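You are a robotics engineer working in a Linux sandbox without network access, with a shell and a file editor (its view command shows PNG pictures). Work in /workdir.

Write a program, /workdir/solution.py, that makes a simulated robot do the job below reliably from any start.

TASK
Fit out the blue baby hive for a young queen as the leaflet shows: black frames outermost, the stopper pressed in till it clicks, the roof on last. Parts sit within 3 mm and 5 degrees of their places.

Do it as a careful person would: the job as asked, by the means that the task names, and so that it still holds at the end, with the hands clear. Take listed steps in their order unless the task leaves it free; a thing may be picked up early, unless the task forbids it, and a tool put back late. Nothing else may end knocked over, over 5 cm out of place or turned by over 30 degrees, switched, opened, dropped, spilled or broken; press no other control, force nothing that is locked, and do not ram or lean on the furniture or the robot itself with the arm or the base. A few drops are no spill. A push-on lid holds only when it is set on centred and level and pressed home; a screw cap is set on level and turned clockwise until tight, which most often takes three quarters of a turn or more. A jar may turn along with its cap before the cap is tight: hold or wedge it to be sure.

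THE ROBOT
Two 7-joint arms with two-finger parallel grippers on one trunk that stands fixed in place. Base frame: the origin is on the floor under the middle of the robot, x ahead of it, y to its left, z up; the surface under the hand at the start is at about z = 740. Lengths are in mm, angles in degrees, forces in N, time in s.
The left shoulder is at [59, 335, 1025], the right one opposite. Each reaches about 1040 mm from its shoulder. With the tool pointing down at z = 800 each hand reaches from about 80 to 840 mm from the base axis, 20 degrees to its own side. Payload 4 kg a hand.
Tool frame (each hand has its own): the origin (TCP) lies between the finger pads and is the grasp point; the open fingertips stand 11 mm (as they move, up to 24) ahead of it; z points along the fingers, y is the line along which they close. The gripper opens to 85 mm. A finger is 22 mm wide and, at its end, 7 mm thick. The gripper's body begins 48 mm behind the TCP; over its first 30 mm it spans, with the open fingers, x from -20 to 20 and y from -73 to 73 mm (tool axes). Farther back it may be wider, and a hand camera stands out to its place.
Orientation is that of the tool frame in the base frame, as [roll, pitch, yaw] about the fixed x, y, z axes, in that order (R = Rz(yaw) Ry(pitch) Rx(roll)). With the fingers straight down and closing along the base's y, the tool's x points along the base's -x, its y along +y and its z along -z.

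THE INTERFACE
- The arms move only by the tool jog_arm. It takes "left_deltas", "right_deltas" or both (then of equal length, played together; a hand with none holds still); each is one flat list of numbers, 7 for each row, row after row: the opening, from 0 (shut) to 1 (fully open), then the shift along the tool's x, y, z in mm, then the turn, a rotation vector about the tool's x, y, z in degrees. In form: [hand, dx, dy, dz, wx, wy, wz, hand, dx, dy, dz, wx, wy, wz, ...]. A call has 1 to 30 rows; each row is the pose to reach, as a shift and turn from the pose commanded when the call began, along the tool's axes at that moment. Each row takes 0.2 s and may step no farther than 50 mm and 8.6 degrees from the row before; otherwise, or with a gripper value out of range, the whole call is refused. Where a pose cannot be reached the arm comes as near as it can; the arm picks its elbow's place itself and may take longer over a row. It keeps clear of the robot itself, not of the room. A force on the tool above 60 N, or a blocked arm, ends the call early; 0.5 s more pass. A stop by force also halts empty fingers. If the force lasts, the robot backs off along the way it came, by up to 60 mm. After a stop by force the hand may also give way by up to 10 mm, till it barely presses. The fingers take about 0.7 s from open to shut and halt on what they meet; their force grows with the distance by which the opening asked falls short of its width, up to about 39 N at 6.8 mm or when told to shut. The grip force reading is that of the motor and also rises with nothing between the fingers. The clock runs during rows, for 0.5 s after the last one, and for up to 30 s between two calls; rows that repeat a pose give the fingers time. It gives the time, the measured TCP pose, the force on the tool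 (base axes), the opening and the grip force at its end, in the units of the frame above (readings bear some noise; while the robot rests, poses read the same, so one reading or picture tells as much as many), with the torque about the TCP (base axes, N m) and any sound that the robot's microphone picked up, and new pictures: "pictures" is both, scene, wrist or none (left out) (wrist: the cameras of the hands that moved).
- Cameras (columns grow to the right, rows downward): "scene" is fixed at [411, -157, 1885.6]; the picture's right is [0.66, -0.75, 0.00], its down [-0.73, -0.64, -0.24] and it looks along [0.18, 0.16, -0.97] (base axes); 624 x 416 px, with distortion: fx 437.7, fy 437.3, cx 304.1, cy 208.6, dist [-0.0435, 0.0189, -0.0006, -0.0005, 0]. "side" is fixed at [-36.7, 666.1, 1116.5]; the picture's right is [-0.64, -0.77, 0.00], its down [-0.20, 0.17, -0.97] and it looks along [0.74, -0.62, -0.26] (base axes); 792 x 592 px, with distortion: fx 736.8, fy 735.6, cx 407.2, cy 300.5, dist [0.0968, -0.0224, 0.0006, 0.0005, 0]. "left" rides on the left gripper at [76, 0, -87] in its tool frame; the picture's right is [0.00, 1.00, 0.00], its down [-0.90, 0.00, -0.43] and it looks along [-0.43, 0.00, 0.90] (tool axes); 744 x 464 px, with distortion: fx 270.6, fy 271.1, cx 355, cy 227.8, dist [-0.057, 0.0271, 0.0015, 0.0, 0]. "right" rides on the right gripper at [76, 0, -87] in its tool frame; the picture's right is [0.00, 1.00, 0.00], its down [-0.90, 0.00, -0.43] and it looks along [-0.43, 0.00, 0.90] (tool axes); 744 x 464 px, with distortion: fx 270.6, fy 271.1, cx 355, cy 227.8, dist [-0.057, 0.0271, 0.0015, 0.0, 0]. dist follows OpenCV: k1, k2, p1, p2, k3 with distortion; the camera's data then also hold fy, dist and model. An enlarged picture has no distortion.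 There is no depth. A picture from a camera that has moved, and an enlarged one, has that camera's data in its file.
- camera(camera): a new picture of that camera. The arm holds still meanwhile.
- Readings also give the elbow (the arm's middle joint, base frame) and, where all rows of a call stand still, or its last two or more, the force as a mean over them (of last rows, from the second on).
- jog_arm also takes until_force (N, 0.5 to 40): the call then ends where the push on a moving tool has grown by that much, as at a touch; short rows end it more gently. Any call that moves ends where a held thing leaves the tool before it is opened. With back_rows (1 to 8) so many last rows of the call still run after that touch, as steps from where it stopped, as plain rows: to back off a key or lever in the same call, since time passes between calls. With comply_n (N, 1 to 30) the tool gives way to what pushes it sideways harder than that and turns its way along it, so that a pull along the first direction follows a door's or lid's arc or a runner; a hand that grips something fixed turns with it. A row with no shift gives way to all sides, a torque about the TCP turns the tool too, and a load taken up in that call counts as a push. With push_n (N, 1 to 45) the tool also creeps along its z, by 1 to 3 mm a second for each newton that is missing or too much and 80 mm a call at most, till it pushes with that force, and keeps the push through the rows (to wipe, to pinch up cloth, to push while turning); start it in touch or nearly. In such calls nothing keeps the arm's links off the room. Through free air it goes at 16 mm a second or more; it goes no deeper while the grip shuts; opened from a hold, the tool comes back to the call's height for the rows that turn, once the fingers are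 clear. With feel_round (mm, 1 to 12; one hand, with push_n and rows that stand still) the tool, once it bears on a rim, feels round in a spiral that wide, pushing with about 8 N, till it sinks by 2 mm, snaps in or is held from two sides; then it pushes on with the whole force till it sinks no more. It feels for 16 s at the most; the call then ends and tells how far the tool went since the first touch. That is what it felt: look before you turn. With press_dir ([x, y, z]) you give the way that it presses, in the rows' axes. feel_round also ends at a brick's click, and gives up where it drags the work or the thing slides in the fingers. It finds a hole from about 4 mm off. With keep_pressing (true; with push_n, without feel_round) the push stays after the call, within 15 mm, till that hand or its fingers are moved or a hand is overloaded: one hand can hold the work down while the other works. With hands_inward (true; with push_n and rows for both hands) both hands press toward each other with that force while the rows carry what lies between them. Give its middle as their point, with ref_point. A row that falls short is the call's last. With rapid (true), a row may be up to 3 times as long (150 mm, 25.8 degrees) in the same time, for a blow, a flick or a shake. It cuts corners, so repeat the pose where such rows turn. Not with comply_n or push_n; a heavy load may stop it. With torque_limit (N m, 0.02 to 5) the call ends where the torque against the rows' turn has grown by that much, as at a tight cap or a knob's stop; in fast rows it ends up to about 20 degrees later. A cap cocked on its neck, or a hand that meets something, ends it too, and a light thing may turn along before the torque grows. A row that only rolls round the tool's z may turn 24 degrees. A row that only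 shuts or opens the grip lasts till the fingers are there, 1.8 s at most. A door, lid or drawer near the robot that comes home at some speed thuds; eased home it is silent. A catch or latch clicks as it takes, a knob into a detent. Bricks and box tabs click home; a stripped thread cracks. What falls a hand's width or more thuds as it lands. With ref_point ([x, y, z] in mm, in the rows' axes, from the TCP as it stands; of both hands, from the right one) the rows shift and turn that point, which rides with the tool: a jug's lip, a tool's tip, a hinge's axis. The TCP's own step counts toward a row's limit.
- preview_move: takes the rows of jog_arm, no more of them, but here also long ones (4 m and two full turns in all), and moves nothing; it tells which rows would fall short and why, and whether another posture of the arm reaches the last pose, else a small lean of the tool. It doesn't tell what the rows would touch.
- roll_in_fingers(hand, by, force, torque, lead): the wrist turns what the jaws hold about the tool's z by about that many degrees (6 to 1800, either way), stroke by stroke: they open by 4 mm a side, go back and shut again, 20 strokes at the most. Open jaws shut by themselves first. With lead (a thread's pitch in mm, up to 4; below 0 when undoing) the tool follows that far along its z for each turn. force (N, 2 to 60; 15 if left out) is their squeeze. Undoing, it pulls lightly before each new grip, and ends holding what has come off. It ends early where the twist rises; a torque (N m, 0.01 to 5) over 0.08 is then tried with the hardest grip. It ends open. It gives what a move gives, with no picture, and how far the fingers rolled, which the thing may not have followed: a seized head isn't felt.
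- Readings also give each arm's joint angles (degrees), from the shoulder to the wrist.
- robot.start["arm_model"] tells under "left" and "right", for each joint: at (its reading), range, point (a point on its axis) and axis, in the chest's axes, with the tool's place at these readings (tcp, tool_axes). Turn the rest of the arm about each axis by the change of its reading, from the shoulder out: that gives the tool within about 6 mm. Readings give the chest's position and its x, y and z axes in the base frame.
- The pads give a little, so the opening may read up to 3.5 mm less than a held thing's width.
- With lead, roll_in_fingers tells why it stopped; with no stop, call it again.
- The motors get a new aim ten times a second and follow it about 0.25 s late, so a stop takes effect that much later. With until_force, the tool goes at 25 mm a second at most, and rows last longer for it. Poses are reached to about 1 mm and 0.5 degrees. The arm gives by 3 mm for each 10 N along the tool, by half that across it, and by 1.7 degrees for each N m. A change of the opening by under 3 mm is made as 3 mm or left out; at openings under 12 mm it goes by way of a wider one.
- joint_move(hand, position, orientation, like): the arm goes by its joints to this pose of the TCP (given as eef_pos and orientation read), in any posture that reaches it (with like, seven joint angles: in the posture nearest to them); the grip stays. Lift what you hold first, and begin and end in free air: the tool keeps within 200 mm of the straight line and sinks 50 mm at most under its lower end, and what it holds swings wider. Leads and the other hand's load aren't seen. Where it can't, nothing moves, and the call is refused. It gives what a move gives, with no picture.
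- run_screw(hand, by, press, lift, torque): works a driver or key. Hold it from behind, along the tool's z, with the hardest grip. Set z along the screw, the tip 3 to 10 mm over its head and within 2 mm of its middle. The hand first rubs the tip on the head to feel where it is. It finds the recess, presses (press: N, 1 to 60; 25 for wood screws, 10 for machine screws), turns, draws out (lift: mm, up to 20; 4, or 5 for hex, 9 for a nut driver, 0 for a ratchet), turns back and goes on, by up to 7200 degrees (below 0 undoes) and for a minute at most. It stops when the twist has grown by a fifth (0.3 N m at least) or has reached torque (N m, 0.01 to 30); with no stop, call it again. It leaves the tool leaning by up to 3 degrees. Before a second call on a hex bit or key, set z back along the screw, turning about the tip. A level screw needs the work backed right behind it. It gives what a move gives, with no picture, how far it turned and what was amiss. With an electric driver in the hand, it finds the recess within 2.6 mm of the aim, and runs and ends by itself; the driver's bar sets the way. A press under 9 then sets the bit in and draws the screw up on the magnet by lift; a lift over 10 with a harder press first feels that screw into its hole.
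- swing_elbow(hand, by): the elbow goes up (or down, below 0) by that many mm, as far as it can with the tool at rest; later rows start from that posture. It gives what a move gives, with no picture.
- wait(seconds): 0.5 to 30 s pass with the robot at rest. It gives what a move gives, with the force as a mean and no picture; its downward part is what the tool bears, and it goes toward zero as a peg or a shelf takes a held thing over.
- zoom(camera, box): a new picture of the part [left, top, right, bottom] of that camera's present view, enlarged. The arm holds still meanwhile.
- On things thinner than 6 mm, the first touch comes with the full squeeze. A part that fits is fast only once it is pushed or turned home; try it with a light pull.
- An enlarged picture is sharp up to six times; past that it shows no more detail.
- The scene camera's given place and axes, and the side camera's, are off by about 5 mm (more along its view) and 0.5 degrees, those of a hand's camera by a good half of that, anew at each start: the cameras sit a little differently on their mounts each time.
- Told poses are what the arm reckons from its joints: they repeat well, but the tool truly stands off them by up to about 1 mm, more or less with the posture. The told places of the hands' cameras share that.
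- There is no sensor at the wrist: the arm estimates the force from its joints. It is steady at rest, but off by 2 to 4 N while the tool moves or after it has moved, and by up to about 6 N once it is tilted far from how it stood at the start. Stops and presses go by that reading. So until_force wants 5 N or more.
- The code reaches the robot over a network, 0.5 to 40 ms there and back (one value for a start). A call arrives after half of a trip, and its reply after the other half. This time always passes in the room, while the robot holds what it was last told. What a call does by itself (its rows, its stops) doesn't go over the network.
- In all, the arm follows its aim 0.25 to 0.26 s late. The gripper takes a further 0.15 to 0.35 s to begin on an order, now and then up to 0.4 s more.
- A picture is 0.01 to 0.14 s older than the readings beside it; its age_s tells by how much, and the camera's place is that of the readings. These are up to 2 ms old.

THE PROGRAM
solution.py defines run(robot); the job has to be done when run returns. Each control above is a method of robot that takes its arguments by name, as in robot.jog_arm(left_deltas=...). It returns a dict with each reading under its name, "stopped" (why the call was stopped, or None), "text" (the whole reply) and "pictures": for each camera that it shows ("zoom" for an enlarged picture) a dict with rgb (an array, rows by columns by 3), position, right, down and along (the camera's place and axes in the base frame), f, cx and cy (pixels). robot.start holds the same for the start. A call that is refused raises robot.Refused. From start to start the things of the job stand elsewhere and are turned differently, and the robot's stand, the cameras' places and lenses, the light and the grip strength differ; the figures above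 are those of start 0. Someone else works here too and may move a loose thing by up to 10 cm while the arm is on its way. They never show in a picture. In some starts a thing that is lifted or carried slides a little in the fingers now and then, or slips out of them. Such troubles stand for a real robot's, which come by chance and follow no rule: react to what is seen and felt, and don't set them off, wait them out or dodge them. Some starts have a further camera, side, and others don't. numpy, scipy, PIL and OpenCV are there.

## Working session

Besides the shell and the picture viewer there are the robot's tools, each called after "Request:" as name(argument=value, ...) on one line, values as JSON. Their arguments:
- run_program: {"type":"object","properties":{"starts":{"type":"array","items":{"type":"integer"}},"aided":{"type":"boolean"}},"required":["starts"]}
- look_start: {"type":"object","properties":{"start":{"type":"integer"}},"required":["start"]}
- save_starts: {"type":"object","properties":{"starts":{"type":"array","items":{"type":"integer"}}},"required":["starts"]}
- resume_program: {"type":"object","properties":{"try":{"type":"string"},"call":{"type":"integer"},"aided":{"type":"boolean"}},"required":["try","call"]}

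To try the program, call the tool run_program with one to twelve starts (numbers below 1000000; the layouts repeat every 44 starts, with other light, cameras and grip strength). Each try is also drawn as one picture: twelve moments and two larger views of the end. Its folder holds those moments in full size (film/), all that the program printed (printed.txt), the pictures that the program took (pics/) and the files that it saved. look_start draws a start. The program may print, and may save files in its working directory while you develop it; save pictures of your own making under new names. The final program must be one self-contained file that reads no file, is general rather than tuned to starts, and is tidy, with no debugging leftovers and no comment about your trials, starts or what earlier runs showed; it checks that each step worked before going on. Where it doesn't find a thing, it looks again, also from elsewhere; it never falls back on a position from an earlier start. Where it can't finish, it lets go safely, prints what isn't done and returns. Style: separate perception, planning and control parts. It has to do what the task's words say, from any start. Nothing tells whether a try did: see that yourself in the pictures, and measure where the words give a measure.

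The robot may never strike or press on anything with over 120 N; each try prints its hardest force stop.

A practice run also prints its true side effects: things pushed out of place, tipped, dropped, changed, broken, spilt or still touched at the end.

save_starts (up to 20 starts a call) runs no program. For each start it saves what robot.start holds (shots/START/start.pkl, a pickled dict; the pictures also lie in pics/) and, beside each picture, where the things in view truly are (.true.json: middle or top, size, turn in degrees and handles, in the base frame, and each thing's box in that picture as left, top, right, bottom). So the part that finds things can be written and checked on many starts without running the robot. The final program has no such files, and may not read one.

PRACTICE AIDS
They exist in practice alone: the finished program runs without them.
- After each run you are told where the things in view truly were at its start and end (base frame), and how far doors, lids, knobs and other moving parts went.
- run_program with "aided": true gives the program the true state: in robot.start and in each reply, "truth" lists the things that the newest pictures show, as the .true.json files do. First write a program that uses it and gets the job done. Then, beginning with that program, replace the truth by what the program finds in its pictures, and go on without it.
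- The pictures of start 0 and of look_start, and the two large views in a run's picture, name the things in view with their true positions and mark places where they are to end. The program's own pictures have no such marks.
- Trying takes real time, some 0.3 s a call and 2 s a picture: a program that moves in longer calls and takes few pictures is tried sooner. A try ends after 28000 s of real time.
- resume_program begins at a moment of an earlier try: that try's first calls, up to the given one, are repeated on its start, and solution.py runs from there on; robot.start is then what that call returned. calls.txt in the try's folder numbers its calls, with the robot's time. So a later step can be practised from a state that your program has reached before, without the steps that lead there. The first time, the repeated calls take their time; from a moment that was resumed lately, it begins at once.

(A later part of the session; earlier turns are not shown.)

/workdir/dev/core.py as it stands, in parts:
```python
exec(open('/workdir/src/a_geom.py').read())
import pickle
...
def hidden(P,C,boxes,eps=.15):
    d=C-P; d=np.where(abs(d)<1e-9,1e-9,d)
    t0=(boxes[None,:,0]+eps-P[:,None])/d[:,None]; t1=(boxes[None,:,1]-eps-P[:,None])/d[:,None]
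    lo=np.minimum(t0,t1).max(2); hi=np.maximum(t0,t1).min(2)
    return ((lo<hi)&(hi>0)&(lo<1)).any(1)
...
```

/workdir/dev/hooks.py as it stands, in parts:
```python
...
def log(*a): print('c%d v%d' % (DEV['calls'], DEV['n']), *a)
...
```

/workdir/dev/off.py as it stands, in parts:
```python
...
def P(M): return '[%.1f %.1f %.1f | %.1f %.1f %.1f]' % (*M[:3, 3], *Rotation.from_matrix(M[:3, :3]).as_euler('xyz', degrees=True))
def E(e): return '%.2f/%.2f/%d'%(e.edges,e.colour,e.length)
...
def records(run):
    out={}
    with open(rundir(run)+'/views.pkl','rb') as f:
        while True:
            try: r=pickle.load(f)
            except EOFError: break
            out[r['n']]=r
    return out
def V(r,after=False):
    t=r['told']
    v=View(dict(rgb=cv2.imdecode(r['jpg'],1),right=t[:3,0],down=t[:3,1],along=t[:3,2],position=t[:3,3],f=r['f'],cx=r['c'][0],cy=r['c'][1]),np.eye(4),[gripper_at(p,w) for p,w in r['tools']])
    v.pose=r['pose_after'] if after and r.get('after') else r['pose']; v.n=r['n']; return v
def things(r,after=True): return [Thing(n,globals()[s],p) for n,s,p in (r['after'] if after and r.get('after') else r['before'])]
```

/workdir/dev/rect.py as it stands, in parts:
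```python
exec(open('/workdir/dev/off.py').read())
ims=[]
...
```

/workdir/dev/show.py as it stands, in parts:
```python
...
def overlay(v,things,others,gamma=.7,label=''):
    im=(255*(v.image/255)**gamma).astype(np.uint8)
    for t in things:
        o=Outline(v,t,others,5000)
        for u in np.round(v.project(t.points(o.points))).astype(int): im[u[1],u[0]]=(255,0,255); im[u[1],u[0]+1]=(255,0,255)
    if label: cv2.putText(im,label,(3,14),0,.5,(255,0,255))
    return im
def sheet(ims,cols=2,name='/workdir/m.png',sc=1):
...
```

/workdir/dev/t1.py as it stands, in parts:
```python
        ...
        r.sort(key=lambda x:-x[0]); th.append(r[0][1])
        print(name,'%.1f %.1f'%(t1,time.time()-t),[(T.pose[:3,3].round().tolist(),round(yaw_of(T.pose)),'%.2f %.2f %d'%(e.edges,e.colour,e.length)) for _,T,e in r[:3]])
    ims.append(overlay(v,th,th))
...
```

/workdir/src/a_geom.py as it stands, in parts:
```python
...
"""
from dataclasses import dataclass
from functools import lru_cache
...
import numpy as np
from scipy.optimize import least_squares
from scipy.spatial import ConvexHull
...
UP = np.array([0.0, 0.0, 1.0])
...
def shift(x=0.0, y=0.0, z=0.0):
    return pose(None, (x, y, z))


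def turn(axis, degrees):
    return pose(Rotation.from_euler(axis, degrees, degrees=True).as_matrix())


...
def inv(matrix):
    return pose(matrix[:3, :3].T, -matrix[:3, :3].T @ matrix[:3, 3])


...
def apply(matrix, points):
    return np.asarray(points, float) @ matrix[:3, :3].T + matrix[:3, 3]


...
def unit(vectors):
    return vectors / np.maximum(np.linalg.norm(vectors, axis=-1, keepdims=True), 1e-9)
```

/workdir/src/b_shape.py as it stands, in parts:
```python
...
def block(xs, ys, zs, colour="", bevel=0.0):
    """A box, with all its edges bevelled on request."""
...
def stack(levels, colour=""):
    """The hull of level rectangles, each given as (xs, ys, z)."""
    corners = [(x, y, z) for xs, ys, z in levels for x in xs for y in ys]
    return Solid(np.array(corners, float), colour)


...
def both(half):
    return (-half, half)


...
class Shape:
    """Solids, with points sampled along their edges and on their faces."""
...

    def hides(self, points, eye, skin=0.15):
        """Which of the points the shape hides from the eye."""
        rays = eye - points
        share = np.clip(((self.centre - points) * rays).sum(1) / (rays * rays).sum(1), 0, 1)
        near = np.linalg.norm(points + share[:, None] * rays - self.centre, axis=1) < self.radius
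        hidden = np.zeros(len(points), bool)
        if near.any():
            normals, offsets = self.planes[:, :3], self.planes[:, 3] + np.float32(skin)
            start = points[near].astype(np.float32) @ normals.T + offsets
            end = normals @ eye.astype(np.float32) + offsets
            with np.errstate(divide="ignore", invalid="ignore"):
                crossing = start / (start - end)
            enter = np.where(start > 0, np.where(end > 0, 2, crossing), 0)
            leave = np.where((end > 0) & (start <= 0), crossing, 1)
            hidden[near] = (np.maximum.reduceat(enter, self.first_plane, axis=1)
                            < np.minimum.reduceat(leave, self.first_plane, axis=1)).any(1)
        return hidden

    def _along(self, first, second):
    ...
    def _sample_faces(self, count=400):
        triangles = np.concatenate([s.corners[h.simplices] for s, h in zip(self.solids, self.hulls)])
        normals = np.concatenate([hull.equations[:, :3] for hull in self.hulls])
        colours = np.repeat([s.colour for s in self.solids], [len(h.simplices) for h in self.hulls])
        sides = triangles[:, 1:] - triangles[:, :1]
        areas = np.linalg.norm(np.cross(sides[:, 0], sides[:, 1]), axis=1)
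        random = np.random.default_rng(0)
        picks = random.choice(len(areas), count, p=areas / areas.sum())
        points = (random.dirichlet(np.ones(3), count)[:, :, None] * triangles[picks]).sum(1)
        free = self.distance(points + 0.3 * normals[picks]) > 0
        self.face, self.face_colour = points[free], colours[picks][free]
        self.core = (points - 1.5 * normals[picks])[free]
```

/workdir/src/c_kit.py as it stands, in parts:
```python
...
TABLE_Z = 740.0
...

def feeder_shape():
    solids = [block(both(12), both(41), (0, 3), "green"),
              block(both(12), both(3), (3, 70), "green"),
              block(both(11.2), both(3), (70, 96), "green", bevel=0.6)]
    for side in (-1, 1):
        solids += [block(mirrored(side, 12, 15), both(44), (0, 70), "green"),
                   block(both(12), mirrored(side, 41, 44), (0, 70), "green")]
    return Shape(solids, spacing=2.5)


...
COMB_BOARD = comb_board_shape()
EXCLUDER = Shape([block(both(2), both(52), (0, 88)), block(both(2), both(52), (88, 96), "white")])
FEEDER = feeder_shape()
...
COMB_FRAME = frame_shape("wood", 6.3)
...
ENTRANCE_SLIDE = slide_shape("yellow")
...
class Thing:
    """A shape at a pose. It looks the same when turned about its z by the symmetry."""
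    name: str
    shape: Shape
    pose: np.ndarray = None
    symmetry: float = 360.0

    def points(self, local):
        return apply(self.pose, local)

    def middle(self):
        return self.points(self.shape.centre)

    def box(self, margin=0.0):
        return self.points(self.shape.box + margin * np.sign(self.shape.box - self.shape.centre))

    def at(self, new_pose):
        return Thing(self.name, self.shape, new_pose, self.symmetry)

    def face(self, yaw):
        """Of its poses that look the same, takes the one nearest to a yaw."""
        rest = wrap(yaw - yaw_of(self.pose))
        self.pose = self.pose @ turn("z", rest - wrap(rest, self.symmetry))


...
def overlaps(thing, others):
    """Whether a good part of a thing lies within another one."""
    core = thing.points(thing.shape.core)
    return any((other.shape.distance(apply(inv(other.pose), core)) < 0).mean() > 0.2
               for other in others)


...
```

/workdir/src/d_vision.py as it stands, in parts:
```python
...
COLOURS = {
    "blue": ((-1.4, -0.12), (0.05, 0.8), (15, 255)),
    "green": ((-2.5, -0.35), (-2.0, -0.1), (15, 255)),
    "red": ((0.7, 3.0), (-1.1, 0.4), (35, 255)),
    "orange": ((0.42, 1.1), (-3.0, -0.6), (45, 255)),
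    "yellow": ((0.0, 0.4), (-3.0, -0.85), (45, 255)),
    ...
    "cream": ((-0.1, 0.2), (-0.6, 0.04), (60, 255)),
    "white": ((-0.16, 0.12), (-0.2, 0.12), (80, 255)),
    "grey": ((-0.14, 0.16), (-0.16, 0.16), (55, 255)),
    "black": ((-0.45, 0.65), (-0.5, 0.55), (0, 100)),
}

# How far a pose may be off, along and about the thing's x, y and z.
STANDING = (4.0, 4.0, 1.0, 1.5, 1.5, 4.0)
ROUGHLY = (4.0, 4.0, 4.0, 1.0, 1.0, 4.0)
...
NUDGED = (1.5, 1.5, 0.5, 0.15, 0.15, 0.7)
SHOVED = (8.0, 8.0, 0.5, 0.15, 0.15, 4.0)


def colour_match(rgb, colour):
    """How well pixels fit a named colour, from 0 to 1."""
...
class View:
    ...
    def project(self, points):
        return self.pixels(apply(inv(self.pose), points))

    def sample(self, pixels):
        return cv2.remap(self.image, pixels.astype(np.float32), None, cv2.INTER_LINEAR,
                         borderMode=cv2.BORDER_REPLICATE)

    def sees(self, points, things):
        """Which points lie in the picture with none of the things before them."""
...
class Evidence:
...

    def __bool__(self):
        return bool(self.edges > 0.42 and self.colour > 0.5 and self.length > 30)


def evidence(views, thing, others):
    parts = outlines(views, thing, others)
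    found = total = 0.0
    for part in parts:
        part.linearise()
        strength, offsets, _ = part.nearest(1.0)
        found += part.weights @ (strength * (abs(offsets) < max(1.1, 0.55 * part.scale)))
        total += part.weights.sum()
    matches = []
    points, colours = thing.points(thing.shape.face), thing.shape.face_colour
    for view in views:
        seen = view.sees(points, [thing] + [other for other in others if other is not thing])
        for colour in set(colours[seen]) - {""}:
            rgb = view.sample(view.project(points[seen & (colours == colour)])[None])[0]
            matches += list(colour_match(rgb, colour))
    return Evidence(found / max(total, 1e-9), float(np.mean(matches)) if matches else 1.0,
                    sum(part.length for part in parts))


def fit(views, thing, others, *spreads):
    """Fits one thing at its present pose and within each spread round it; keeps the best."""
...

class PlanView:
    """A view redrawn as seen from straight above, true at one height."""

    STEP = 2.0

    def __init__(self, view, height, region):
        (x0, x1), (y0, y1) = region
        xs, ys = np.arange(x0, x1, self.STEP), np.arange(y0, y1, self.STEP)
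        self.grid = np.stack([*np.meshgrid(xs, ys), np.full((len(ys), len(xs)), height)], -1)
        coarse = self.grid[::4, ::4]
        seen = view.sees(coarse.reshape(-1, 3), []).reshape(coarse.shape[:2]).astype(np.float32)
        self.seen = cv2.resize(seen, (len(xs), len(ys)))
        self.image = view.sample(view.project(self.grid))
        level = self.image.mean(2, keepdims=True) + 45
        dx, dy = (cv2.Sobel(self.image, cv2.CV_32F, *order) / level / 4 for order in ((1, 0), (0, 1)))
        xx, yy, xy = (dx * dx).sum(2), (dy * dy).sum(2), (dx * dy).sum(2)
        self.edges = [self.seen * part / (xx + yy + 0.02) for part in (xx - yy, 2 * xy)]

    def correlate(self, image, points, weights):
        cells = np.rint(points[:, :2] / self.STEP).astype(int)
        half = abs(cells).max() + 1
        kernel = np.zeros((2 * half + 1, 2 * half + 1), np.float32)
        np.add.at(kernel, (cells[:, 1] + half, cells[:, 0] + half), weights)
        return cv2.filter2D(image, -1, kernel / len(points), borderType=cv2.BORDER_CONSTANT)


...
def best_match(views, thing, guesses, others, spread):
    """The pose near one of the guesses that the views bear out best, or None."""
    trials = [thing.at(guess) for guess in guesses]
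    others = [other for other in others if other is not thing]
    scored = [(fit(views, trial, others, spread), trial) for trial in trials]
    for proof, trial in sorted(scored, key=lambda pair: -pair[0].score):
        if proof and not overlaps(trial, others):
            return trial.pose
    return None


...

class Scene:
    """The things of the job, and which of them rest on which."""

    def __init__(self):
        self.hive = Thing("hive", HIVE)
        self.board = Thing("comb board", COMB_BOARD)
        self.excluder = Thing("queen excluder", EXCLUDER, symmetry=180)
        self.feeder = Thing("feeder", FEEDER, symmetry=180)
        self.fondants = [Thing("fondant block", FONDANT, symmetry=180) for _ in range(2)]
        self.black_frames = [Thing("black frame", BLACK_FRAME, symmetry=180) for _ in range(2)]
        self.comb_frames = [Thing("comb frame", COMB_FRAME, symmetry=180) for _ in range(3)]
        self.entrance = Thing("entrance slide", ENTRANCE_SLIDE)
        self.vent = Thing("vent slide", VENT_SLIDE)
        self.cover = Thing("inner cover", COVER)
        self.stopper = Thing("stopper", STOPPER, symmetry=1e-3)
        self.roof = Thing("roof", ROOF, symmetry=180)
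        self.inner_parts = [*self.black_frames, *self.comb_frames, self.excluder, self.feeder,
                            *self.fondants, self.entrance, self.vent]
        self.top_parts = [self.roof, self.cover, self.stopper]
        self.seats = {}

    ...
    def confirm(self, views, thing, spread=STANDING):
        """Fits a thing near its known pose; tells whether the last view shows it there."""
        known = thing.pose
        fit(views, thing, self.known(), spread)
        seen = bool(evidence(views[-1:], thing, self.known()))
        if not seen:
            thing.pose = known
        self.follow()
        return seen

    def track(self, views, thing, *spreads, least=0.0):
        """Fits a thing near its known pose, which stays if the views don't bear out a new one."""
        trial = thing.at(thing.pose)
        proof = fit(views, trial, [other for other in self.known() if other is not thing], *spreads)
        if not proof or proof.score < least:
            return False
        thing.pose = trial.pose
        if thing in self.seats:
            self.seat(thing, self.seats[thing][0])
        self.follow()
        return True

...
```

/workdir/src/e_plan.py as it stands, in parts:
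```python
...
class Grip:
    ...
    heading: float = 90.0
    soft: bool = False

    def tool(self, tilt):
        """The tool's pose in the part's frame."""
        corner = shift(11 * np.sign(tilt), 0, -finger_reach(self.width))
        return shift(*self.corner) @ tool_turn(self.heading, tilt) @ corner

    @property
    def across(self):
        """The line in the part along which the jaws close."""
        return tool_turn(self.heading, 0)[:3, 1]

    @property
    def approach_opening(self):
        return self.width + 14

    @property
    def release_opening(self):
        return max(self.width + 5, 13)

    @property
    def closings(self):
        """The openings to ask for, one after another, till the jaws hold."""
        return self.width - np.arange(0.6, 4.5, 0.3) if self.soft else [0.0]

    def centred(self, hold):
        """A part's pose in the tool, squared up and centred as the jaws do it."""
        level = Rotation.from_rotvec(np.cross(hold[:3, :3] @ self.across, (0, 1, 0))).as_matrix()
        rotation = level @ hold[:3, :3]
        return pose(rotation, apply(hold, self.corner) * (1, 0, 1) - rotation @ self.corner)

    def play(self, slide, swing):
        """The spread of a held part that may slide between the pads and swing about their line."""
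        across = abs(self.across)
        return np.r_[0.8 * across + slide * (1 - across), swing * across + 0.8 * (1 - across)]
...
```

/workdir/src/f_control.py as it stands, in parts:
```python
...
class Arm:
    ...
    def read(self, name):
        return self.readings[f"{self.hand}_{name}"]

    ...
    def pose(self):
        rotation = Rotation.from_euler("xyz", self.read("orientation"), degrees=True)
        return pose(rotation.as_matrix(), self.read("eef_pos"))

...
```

View /workdir/m.png

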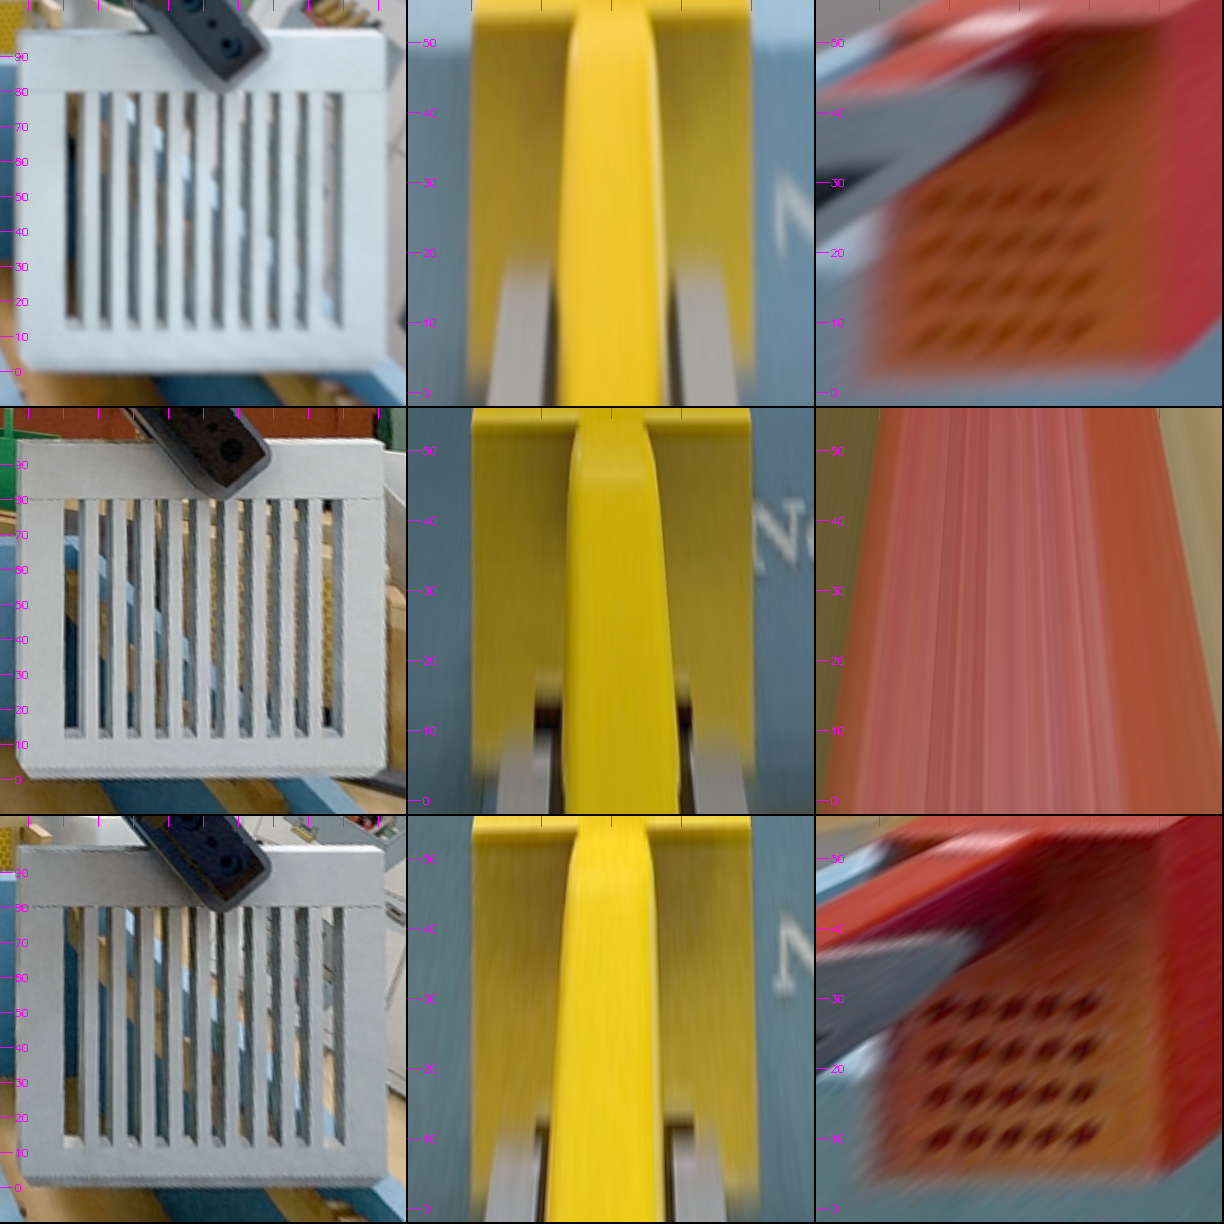

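```bash
cd /workdir && cp -r src src_v1 && python3 - <<'E'
import re
def sub(path, old, new, count=1):
    s=open(path).read(); assert s.count(old)>=1, (path, old); open(path,'w').write(s.replace(old,new,count))
# ---- shapes
sub('src/b_shape.py','''    def hides(self, points, eye, skin=0.15):
        """Which of the points the shape hides from the eye."""
''','''    def hides(self, points, eye, skin=0.15):
        """Which of the points the shape hides from the eye."""
        return self.front(points, eye, skin) > 0

    def front(self, points, eye, skin=0.15):
        """How far along the way from each point to the eye the shape ends; 0 if it isn't on it."""
''')
sub('src/b_shape.py','''        hidden = np.zeros(len(points), bool)
''','''        fronts = np.zeros(len(points))
''')
sub('src/b_shape.py','''            hidden[near] = (np.maximum.reduceat(enter, self.first_plane, axis=1)
                            < np.minimum.reduceat(leave, self.first_plane, axis=1)).any(1)
        return hidden
''','''            enter = np.maximum.reduceat(enter, self.first_plane, axis=1)
            leave = np.minimum.reduceat(leave, self.first_plane, axis=1)
            fronts[near] = np.where(enter < leave, leave, 0).max(1)
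        return fronts
''')
sub('src/b_shape.py','''        self.face, self.face_colour = points[free], colours[picks][free]
        self.core = (points - 1.5 * normals[picks])[free]
''','''        self.face, self.face_colour = points[free], colours[picks][free]
        self.face_normal = normals[picks][free]
        self.core = self.face - 1.5 * self.face_normal
''')
sub('src/c_kit.py','''def feeder_shape():''','''def excluder_shape():
    foot = [(both(1.5), both(48), 0), (both(2), both(52), 4), (both(2), both(52), 12)]
    solids = [stack(foot), block(both(2), both(52), (80, 96), "white"),
              block(both(2), both(52), (12, 80))]
    window = ((-40, 12), (-40, 80), (40, 80), (40, 12), (-40, 12))
    return Shape(solids, lines=[np.array([(x, y, z) for y, z in window], float) for x in both(2)])


def feeder_shape():''')
sub('src/c_kit.py','''EXCLUDER = Shape([block(both(2), both(52), (0, 88)), block(both(2), both(52), (88, 96), "white")])''','EXCLUDER = excluder_shape()')
sub('src/c_kit.py','''    """A shape at a pose. It looks the same when turned about its z by the symmetry."""
    name: str
    shape: Shape
    pose: np.ndarray = None
    symmetry: float = 360.0
''','''    """A shape at a pose. It looks the same when turned about its z by the symmetry."""
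    name: str
    shape: Shape
    pose: np.ndarray = None
    symmetry: float = 360.0
    reversible: bool = False
''')
sub('src/c_kit.py','''        return Thing(self.name, self.shape, new_pose, self.symmetry)
''','''        return replace(self, pose=new_pose)

    def twins(self):
        """The moves within its own frame that leave it looking the same."""
        turns = [turn("z", angle) for angle in np.arange(0, 360, max(self.symmetry, 20))]
        flip = shift(z=self.shape.high[2]) @ turn("x", 180)
        return turns + [flip @ each for each in turns if self.reversible]
''')
sub('src/a_geom.py','from dataclasses import dataclass','from dataclasses import dataclass, replace')
sub('src/a_geom.py','from scipy.optimize','from scipy.ndimage import gaussian_filter\nfrom scipy.optimize')
# ---- vision
sub('src/d_vision.py','''    "blue": ((-1.4, -0.12), (0.05, 0.8), (15, 255)),
    "green": ((-2.5, -0.35), (-2.0, -0.1), (15, 255)),
    "red": ((0.7, 3.0), (-1.1, 0.4), (35, 255)),
    "orange": ((0.42, 1.1), (-3.0, -0.6), (45, 255)),''','''    "blue": ((-1.4, -0.1), (-0.08, 0.8), (15, 255)),
    "green": ((-2.5, -0.25), (-2.0, -0.1), (5, 255)),
    "red": ((0.65, 3.0), (-1.2, 0.4), (30, 255)),
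    "orange": ((0.42, 1.1), (-3.0, -0.3), (45, 255)),''')
sub('src/d_vision.py','''    "white": ((-0.16, 0.12), (-0.2, 0.12), (80, 255)),''','''    "white": ((-0.16, 0.18), (-0.28, 0.12), (70, 255)),''')
sub('src/d_vision.py','''    "black": ((-0.45, 0.65), (-0.5, 0.55), (0, 100)),''','''    "black": ((-0.45, 0.65), (-0.7, 0.55), (0, 100)),''')
sub('src/d_vision.py','''    def __bool__(self):
        return bool(self.edges > 0.42 and self.colour > 0.5 and self.length > 30)

''','''    @property
    def identifies(self):
        """Whether it tells the thing from others of its shape."""
        return self.edges > 0.42 and self.colour > 0.5 and self.length > 30

    @property
    def confirms(self):
        """Whether it is enough for a thing that is known to be there."""
        return self.identifies or self.edges > 0.62 and self.colour > 0.2 and self.length > 60


def face_colours(views, thing, others):
    """The pixels that show a thing's faces, under the name of each face's colour."""
    points, colours = thing.points(thing.shape.face), thing.shape.face_colour
    for view in views:
        seen = view.sees(points, [thing] + [other for other in others if other is not thing])
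        for colour in set(colours[seen]):
            yield colour, view.sample(view.project(points[seen & (colours == colour)])[None])[0]

''')
sub('src/d_vision.py','''    matches = []
    points, colours = thing.points(thing.shape.face), thing.shape.face_colour
    for view in views:
        seen = view.sees(points, [thing] + [other for other in others if other is not thing])
        for colour in set(colours[seen]) - {""}:
            rgb = view.sample(view.project(points[seen & (colours == colour)])[None])[0]
            matches += list(colour_match(rgb, colour))
''','''    matches = [match for colour, rgb in face_colours(views, thing, others) if colour
               for match in colour_match(rgb, colour)]
''')
sub('src/d_vision.py','''        level = self.image.mean(2, keepdims=True) + 45
        dx, dy = (cv2.Sobel(self.image, cv2.CV_32F, *order) / level / 4 for order in ((1, 0), (0, 1)))
        xx, yy, xy = (dx * dx).sum(2), (dy * dy).sum(2), (dx * dy).sum(2)
        self.edges = [self.seen * part / (xx + yy + 0.02) for part in (xx - yy, 2 * xy)]
''','''        self.edges = [self.seen * part for part in edge_directions(self.image)]
''')
sub('src/d_vision.py','''class PlanView:''','''def edge_directions(image):
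    """Cosine and sine of twice the direction across a picture's edges; zero where it is flat."""
    level = image.mean(2, keepdims=True) + 45
    dx, dy = (cv2.Sobel(image, cv2.CV_32F, *order) / level / 4 for order in ((1, 0), (0, 1)))
    xx, yy, xy = (dx * dx).sum(2), (dy * dy).sum(2), (dx * dy).sum(2)
    return [part / (xx + yy + 0.02) for part in (xx - yy, 2 * xy)]


class PlanView:''')
sub('src/d_vision.py','''        if proof and not overlaps(trial, others):''','''        if proof.identifies and not overlaps(trial, others):''')
sub('src/d_vision.py','''        seen = bool(evidence(views[-1:], thing, self.known()))''','''        seen = evidence(views[-1:], thing, self.known()).confirms''')
sub('src/d_vision.py','''        if not proof or proof.score < least:''','''        if not proof.confirms or proof.score < least:''')
sub('src/d_vision.py','''FONDANT, symmetry=180)''','''FONDANT, symmetry=180, reversible=True)
                        ''')
# split Scene into its own file so the any-pose search can sit before it
s=open('src/d_vision.py').read(); i=s.index('class Scene:')
open('src/d_vision.py','w').write(s[:i].rstrip()+'\n'); open('src/f_scene.py','w').write('\n\n'+s[i:])
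import os
os.rename('src/g_job.py','src/j_job.py'); os.rename('src/f_control.py','src/i_control.py'); os.rename('src/e_plan.py','src/g_plan.py')
E
cat > src/e_hunt.py <<'E'


def colour_bins(rgb):
    """The cell of each pixel in a table of two colour ratios and brightness."""
    logs = np.log(np.asarray(rgb, np.float32) + 8)
    values = ((logs[..., 0] - logs[..., 1] + 2.4) / 0.05, (logs[..., 2] - logs[..., 1] + 3.0) / 0.07,
              (logs.max(-1) - 2.0) / 0.35)
    return np.ravel_multi_index([value.astype(int) for value in values], COLOUR_TABLE, mode="clip")


def colour_shares(bins, blur):
    """How often each cell of the colour table is met, smoothed."""
    counts = np.bincount(bins, minlength=np.prod(COLOUR_TABLE)).reshape(COLOUR_TABLE)
    return gaussian_filter(counts / max(len(bins), 1), blur, mode="nearest").ravel()


class Backdrop:
    """A view at half its size, with the known thing that each pixel shows and its depth."""

    FAR = 2000.0

    def __init__(self, view, things):
        self.view = view
        image = cv2.pyrDown(view.image)
        self.bins, self.edges = colour_bins(image), np.dstack(edge_directions(image))
        grid = np.stack(np.meshgrid(*(np.arange(1.0, size, 4) for size in view.size)), -1)
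        rays = np.dstack([(grid - view.principal) / view.focal, np.ones(grid.shape[:2])])
        far = apply(view.pose, self.FAR * rays.reshape(-1, 3))
        fronts = np.array([np.zeros(len(far))] + [
            thing.shape.front(apply(inv(thing.pose), far), apply(inv(thing.pose), view.eye), -0.5)
            for thing in things + view.grippers])
        self.labels, self.depth = (
            cv2.resize(layer.reshape(grid.shape[:2]).astype(np.float32), image.shape[1::-1],
                       interpolation=cv2.INTER_NEAREST)
            for layer in (fronts.argmax(0), self.FAR * (1 - fronts.max(0))))
        self.depth[[0, -1]] = self.depth[:, [0, -1]] = 0

    def cells(self, local):
        """The pixel of each point (camera axes, along axis 1), and whether it lies in the open."""
        rows, columns = self.depth.shape
        depth = np.maximum(local[:, 2], 1)
        scale = np.float32(self.view.focal / 2) / depth
        x, y = (np.clip(local[:, axis] * scale + np.float32(self.view.principal[axis] / 2 + 0.5),
                        0, size - 1).astype(np.int32) for axis, size in enumerate((columns, rows)))
        cells = y * columns + x
        return cells, depth < self.depth.ravel()[cells] + 2


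class Hunt:
    """The search for a part that may lie in any pose.

    A pose scores by covering pixels that look more like the part than like what is known
    to be there, and by laying its outline along edges. Poses are rotations and middles.
    """

    def __init__(self, views, thing, others, palette):
        self.thing, self.random = thing, np.random.default_rng(3)
        self.backdrops = [Backdrop(view, others) for view in views]
        self._sample(thing.shape, list(palette))
        own = np.array([colour_shares(np.concatenate(bins), (1.0, 1.0, 1.5)) for bins in palette.values()])
        bins = np.concatenate([backdrop.bins.ravel() for backdrop in self.backdrops])
        labels = np.concatenate([backdrop.labels.ravel() for backdrop in self.backdrops])
        usual = np.zeros(len(bins))
        for label in np.unique(labels):
            region = labels == label
            usual[region] = colour_shares(bins[region], (1.0, 1.0, 1.0))[bins[region]]
        gains = np.clip(np.log((own[:, bins] + 2e-5) / (usual + 2e-5)) / 2, -1, 1).astype(np.float32)
        self.gains = np.split(gains, len(views), axis=1)

    def _sample(self, shape, colours):
        """Picks points on faces and edges, and weighs them for each direction of view."""
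        faces = np.flatnonzero(np.isin(shape.face_colour, colours))[:160]
        edges = np.flatnonzero(~shape.concave | shape.drawn)
        edges = edges[self.random.permutation(len(edges))[:200]]
        self.classes = np.array([colours.index(colour) for colour in shape.face_colour[faces]])
        self.faces, self.edges = ((points - shape.centre).T.astype(np.float32)
                                  for points in (shape.face[faces], shape.edge[edges]))
        self.tangents = shape.tangent[edges].T.astype(np.float32)
        self.directions = unit(self.random.normal(size=(400, 3)))
        self.face_weights, self.edge_weights = [], []
        for direction in self.directions:
            eye = shape.centre + 400 * direction
            facing = np.maximum(shape.face_normal[faces] @ direction, 0)
            first, second = shape.first[edges] @ direction, shape.second[edges] @ direction
            kind = np.where(first * second < 0, 1.0, 0.4 * shape.sharp[edges] + 0.7 * shape.drawn[edges])
            foreshortening = np.linalg.norm(np.cross(shape.tangent[edges], direction), axis=1)
            self.face_weights.append(facing * ~shape.hides(shape.face[faces], eye))
            self.edge_weights.append(kind * foreshortening * ~shape.hides(shape.edge[edges], eye))
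        self.face_weights, self.edge_weights = (
            np.float32(weights / np.sum(weights, 1).mean())
            for weights in (self.face_weights, self.edge_weights))

    def score(self, rotations, middles, blur=None):
        """Scores poses by colour and, given a blur in mm, by edges too."""
        total = np.zeros(len(middles))
        for backdrop, gains in zip(self.backdrops, self.gains):
            back = inv(backdrop.view.pose)
            turns, places = np.float32(back[:3, :3] @ rotations), np.float32(apply(back, middles))
            towards_eye = -np.einsum("mij,mi->mj", turns, unit(places))
            aspect = (towards_eye @ self.directions.T).argmax(1)
            cells, seen = backdrop.cells(turns @ self.faces + places[:, :, None])
            total += (gains[self.classes, cells] * seen * self.face_weights[aspect]).sum(1)
            if blur is None:
                continue
            pixels = max(0.6, blur * backdrop.view.focal / 2 / np.median(places[:, 2]))
            edges = cv2.GaussianBlur(backdrop.edges, (0, 0), pixels).reshape(-1, 2) * pixels ** 0.5
            local, along = turns @ self.edges + places[:, :, None], turns @ self.tangents
            cells, seen = backdrop.cells(local)
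            x, y = (along[:, axis] * local[:, 2] - along[:, 2] * local[:, axis] for axis in (0, 1))
            match = (edges[cells, 0] * (y * y - x * x) - edges[cells, 1] * 2 * x * y) / (x * x + y * y + 1)
            total += 2 * ((match - 0.08) * seen * self.edge_weights[aspect]).sum(1)
        return total / len(self.backdrops)

    def _above_table(self, rotations, middles):
        shape = self.thing.shape
        feet = middles[:, 2] + (rotations[:, 2] @ (shape.corners - shape.centre).T).min(1)
        return middles + np.outer(np.maximum(TABLE_Z - feet, 0), UP)

    def _seeds(self, low, high, count):
        """Random poses round the points of a box that have the part's colours in the views."""
        points = self.random.uniform(low, high, (200000, 3))
        votes = np.zeros(len(points))
        for backdrop, gains in zip(self.backdrops, self.gains):
            cells, seen = backdrop.cells(apply(inv(backdrop.view.pose), points))
            votes += gains.max(0)[cells] * seen
        chances = np.exp(8 * votes / len(self.backdrops))
        points = points[self.random.choice(len(points), count, p=chances / chances.sum())]
        rotations = Rotation.random(count, random_state=self.random).as_matrix()
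        level = np.c_[self.random.normal(0, 0.12, (count // 4, 2)), self.random.uniform(0, 7, count // 4)]
        rotations[:count // 4] = Rotation.from_euler("xyz", level).as_matrix()
        within = self.faces.T[self.random.integers(self.faces.shape[1], size=count)]
        return rotations, self._above_table(rotations, points - 0.7 * np.einsum("mij,mj->mi", rotations, within))

    def _climb(self, rotations, middles, reaches, brood=24):
        """Improves each pose on its own by random changes of the given sizes in mm."""
        rows = np.arange(len(middles)) * brood
        for reach in reaches:
            changes = self.random.normal(size=(len(rows) * brood, 6)) * reach
            changes *= self.random.random(changes.shape) < 0.6
            changes[rows] = 0
            turns = Rotation.from_rotvec(changes[:, 3:] * 1.6 / self.thing.shape.radius).as_matrix()
            rotations = np.repeat(rotations, brood, axis=0) @ turns
            middles = self._above_table(rotations, np.repeat(middles, brood, axis=0) + changes[:, :3])
            scores = self.score(rotations, middles, blur=reach / 2)
            best = rows + scores.reshape(-1, brood).argmax(1)
            rotations, middles = rotations[best], middles[best]
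        order = np.argsort(-scores[best])
        return rotations[order], middles[order]

    def _distinct(self, rotations, middles, count):
        """The first poses that differ from each other."""
        twins = np.array([twin[:3, :3] for twin in self.thing.twins()])
        kept = []
        for index, (rotation, middle) in enumerate(zip(rotations, middles)):
            alike = np.einsum("kij,tij->kt", rotations[kept], rotation @ twins).max(1) > 2.85
            near = np.linalg.norm(middles[kept] - middle, axis=1) < 0.2 * self.thing.shape.radius
            if len(kept) < count and not (alike & near).any():
                kept.append(index)
        return rotations[kept], middles[kept]

    def guesses(self, low, high, count=8):
        """The most likely poses of the part within a box."""
        rotations, middles = self._seeds(low, high, 60000)
        scores = np.concatenate([self.score(rotations[first:first + 5000], middles[first:first + 5000])
                                 for first in range(0, len(middles), 5000)])
        best = np.argsort(-scores)[:2000]
        poses = self._distinct(rotations[best], middles[best], 200)
        coarse = self.thing.shape.radius / 8
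        rotations, middles = self._distinct(*self._climb(*poses, np.geomspace(coarse, coarse / 2, 8)), 40)
        flips = Rotation.create_group("O").as_matrix()
        rotations = np.r_[rotations, (rotations[:4, None] @ flips).reshape(-1, 3, 3)]
        middles = np.r_[middles, np.repeat(middles[:4], len(flips), axis=0)]
        poses = self._climb(*self._distinct(rotations, middles, 120), np.geomspace(coarse / 1.5, 1, 14))
        return [pose(rotation, middle - rotation @ self.thing.shape.centre)
                for rotation, middle in zip(*self._distinct(*poses, count))]

    def rate(self, thing):
        return self.score(thing.pose[None, :3, :3], thing.middle()[None], blur=0.5)[0]
E
python3 - <<'E'
def sub(path, old, new, count=1):
    s=open(path).read(); assert s.count(old)>=1, (path, old); open(path,'w').write(s.replace(old,new,count))
sub('/workdir/src/d_vision.py','''
# How far a pose may be off''','''COLOUR_TABLE = (96, 58, 11)

# How far a pose may be off''')
sub('/workdir/src/d_vision.py','''SHOVED = (8.0, 8.0, 0.5, 0.15, 0.15, 4.0)
''','''SHOVED = (8.0, 8.0, 0.5, 0.15, 0.15, 4.0)
FALLEN = (2.5, 2.5, 2.5, 4.0, 4.0, 4.0)
''')
E
cat > dev/h1.py <<'E'
exec(open('/workdir/dev/off.py').read())
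def palette(R, shape, upto):
    pal={}
    for n,r in R.items():
        if n>=upto or not r.get('after') or r['hand']!='left': continue
        th=things(r); v=None
        for t in th:
            if t.shape is shape and t.pose[2,3]<765 and t.pose[1,3]>150:
                v=v or V(r,True)
                if evidence([v],t,th).edges>0.7:
                    for c,rgb in face_colours([v],t,th): pal.setdefault(c,[]).append(colour_bins(rgb))
    return pal
ims=[]
for run,ns,name,shape,spot in (('018_start5',(124,125),'entrance slide',ENTRANCE_SLIDE,(615,112)),('018_start10',(94,95),'comb frame',COMB_FRAME,(712,175)),('018_start11',(29,30,31),'queen excluder',EXCLUDER,(716,-27))):
    R=records(run); views=[V(R[n]) for n in ns]; pal=palette(R,shape,min(ns[0],30))
    known=[t for t in things(R[ns[0]-3 if len(ns)==2 else ns[0]],False) if not (t.name==name and t.pose[2,3]>790)]
    known=[t for t in known if t.name!=name or shape is COMB_FRAME and abs(t.pose[2,3]-761.8)<1.5 and t.pose[1,3]<100]
    th=Thing(name,shape,None,360 if 'slide' in name else 180)
    t0=time.time(); H=Hunt(views,th,known,pal); t1=time.time()
    G=H.guesses(np.r_[np.subtract(spot,180),TABLE_Z],np.r_[np.add(spot,180),TABLE_Z+170]); t2=time.time()
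    res=[]
    for g in G:
        t=th.at(g); r0=H.rate(t); e=fit(views,t,known,FALLEN); res.append((H.rate(t),t)); print('  ',P(t.pose),t.middle(),E(e),'%.2f %.2f'%(r0,H.rate(t)))
    print(run,t1-t0,t2-t1,time.time()-t2,{k:sum(map(len,v)) for k,v in pal.items()})
    t=max(res,key=lambda x:x[0])[1]
    ims.append(overlay(views[0],[t],known+[t]))
    g=H.gains[0].reshape(len(pal),*H.backdrops[0].depth.shape); g=np.dstack([g[0],g[-1],g[-1]]); ims.append(cv2.resize(np.uint8(127+127*g),None,fx=2,fy=2))
sheet(ims,2)
E
python3 dev/h1.py
```

```text
   [688.3 129.2 742.5 | -87.0 1.5 124.5] [666.38 114.46 754.85] 0.79/0.87/868 1.97 1.75
   [643.8 98.3 740.8 | -82.4 -1.0 -54.9] [664.33 113.1  755.27] 0.68/0.80/771 1.88 1.87
   [639.2 95.8 752.9 | 82.3 22.3 122.0] [664.6  108.44 746.19] 0.58/0.82/468 1.78 1.44
   [644.0 98.6 748.5 | 79.9 -12.2 130.5] [664.8  118.06 742.53] 0.54/0.83/528 1.75 1.82
   [642.8 98.3 753.2 | 80.0 9.9 125.8] [666.58 114.1  747.16] 0.51/0.83/423 1.73 1.71
   [642.6 97.7 737.9 | -67.8 5.2 -52.8] [660.3  108.81 758.18] 0.60/0.83/783 1.73 1.72
   [639.7 102.8 763.6 | 95.9 47.4 127.5] [666.21 110.46 754.31] 0.54/0.86/585 1.66 1.47
   [681.9 132.8 768.8 | 107.8 -46.6 -66.4] [666.92 111.41 755.91] 0.55/0.84/591 1.65 1.58
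018_start5 0.354555606842041 1.9779942035675049 0.8046047687530518 {np.str_('yellow'): 1503}
   [819.5 159.7 764.9 | 103.2 70.8 -14.4] [800.35 121.91 761.71] 0.33/0.89/1830 1.19 1.08
   [817.0 152.7 755.2 | 18.3 53.0 -109.6] [793.6  126.8  779.46] 0.37/0.89/1932 1.19 1.06
   [762.9 142.0 783.1 | -93.4 50.5 -118.0] [801.27 123.86 781.52] 0.75/0.98/2283 1.17 1.21
   [782.4 92.4 801.6 | 168.6 55.4 -123.6] [794.37 125.61 777.95] 0.52/0.83/2289 1.13 1.02
   [846.3 112.0 756.6 | 84.2 76.2 -108.1] [804.84 121.2  757.62] 0.47/0.86/1830 1.09 0.91
   [837.6 104.3 768.6 | 79.2 52.9 -125.1] [799.77 123.11 773.39] 0.60/0.89/1917 1.09 0.94
   [792.2 86.3 776.7 | -162.6 -68.1 57.9] [801.44 124.9  761.6 ] 0.47/0.79/2052 1.07 0.81
   [814.8 157.0 778.2 | 87.4 57.2 -31.0] [794.35 119.81 779.3 ] 0.29/0.89/1938 1.04 0.96
018_start10 0.4192640781402588 1.6562986373901367 1.0326039791107178 {np.str_(''): 231, np.str_('wood'): 409}
   [703.2 -53.8 792.9 | 88.2 14.0 64.5] [746.69 -74.11 794.34] 0.52/0.43/1593 0.92 0.82
   [748.7 -60.7 845.4 | 178.1 13.5 64.6] [745.33 -71.57 798.74] 0.71/0.49/1689 0.84 0.79
   [741.8 -82.7 751.7 | -1.8 13.5 64.8] [745.15 -71.94 798.38] 0.61/0.80/1668 0.81 0.71
   [791.3 -93.7 805.3 | -91.6 11.4 65.2] [747.68 -73.74 804.03] 0.45/0.39/1761 0.80 0.79
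   [725.4 -75.2 751.6 | -1.9 12.3 64.8] [728.25 -65.26 798.45] 0.54/0.77/1386 0.73 0.59
   [769.0 -69.9 845.6 | -178.2 -13.6 -115.2] [765.5  -80.75 798.95] 0.65/0.31/1395 0.71 0.59
   [732.6 -53.1 844.5 | 178.0 13.6 64.6] [729.22 -64.02 797.88] 0.64/0.59/1380 0.70 0.61
   [700.3 -35.6 798.1 | 93.9 -6.3 65.1] [743.93 -55.5  794.81] 0.46/0.81/1317 0.70 0.64
018_start11 0.6423156261444092 2.905665874481201 1.0265998840332031 {np.str_(''): 231, np.str_('white'): 77}
```

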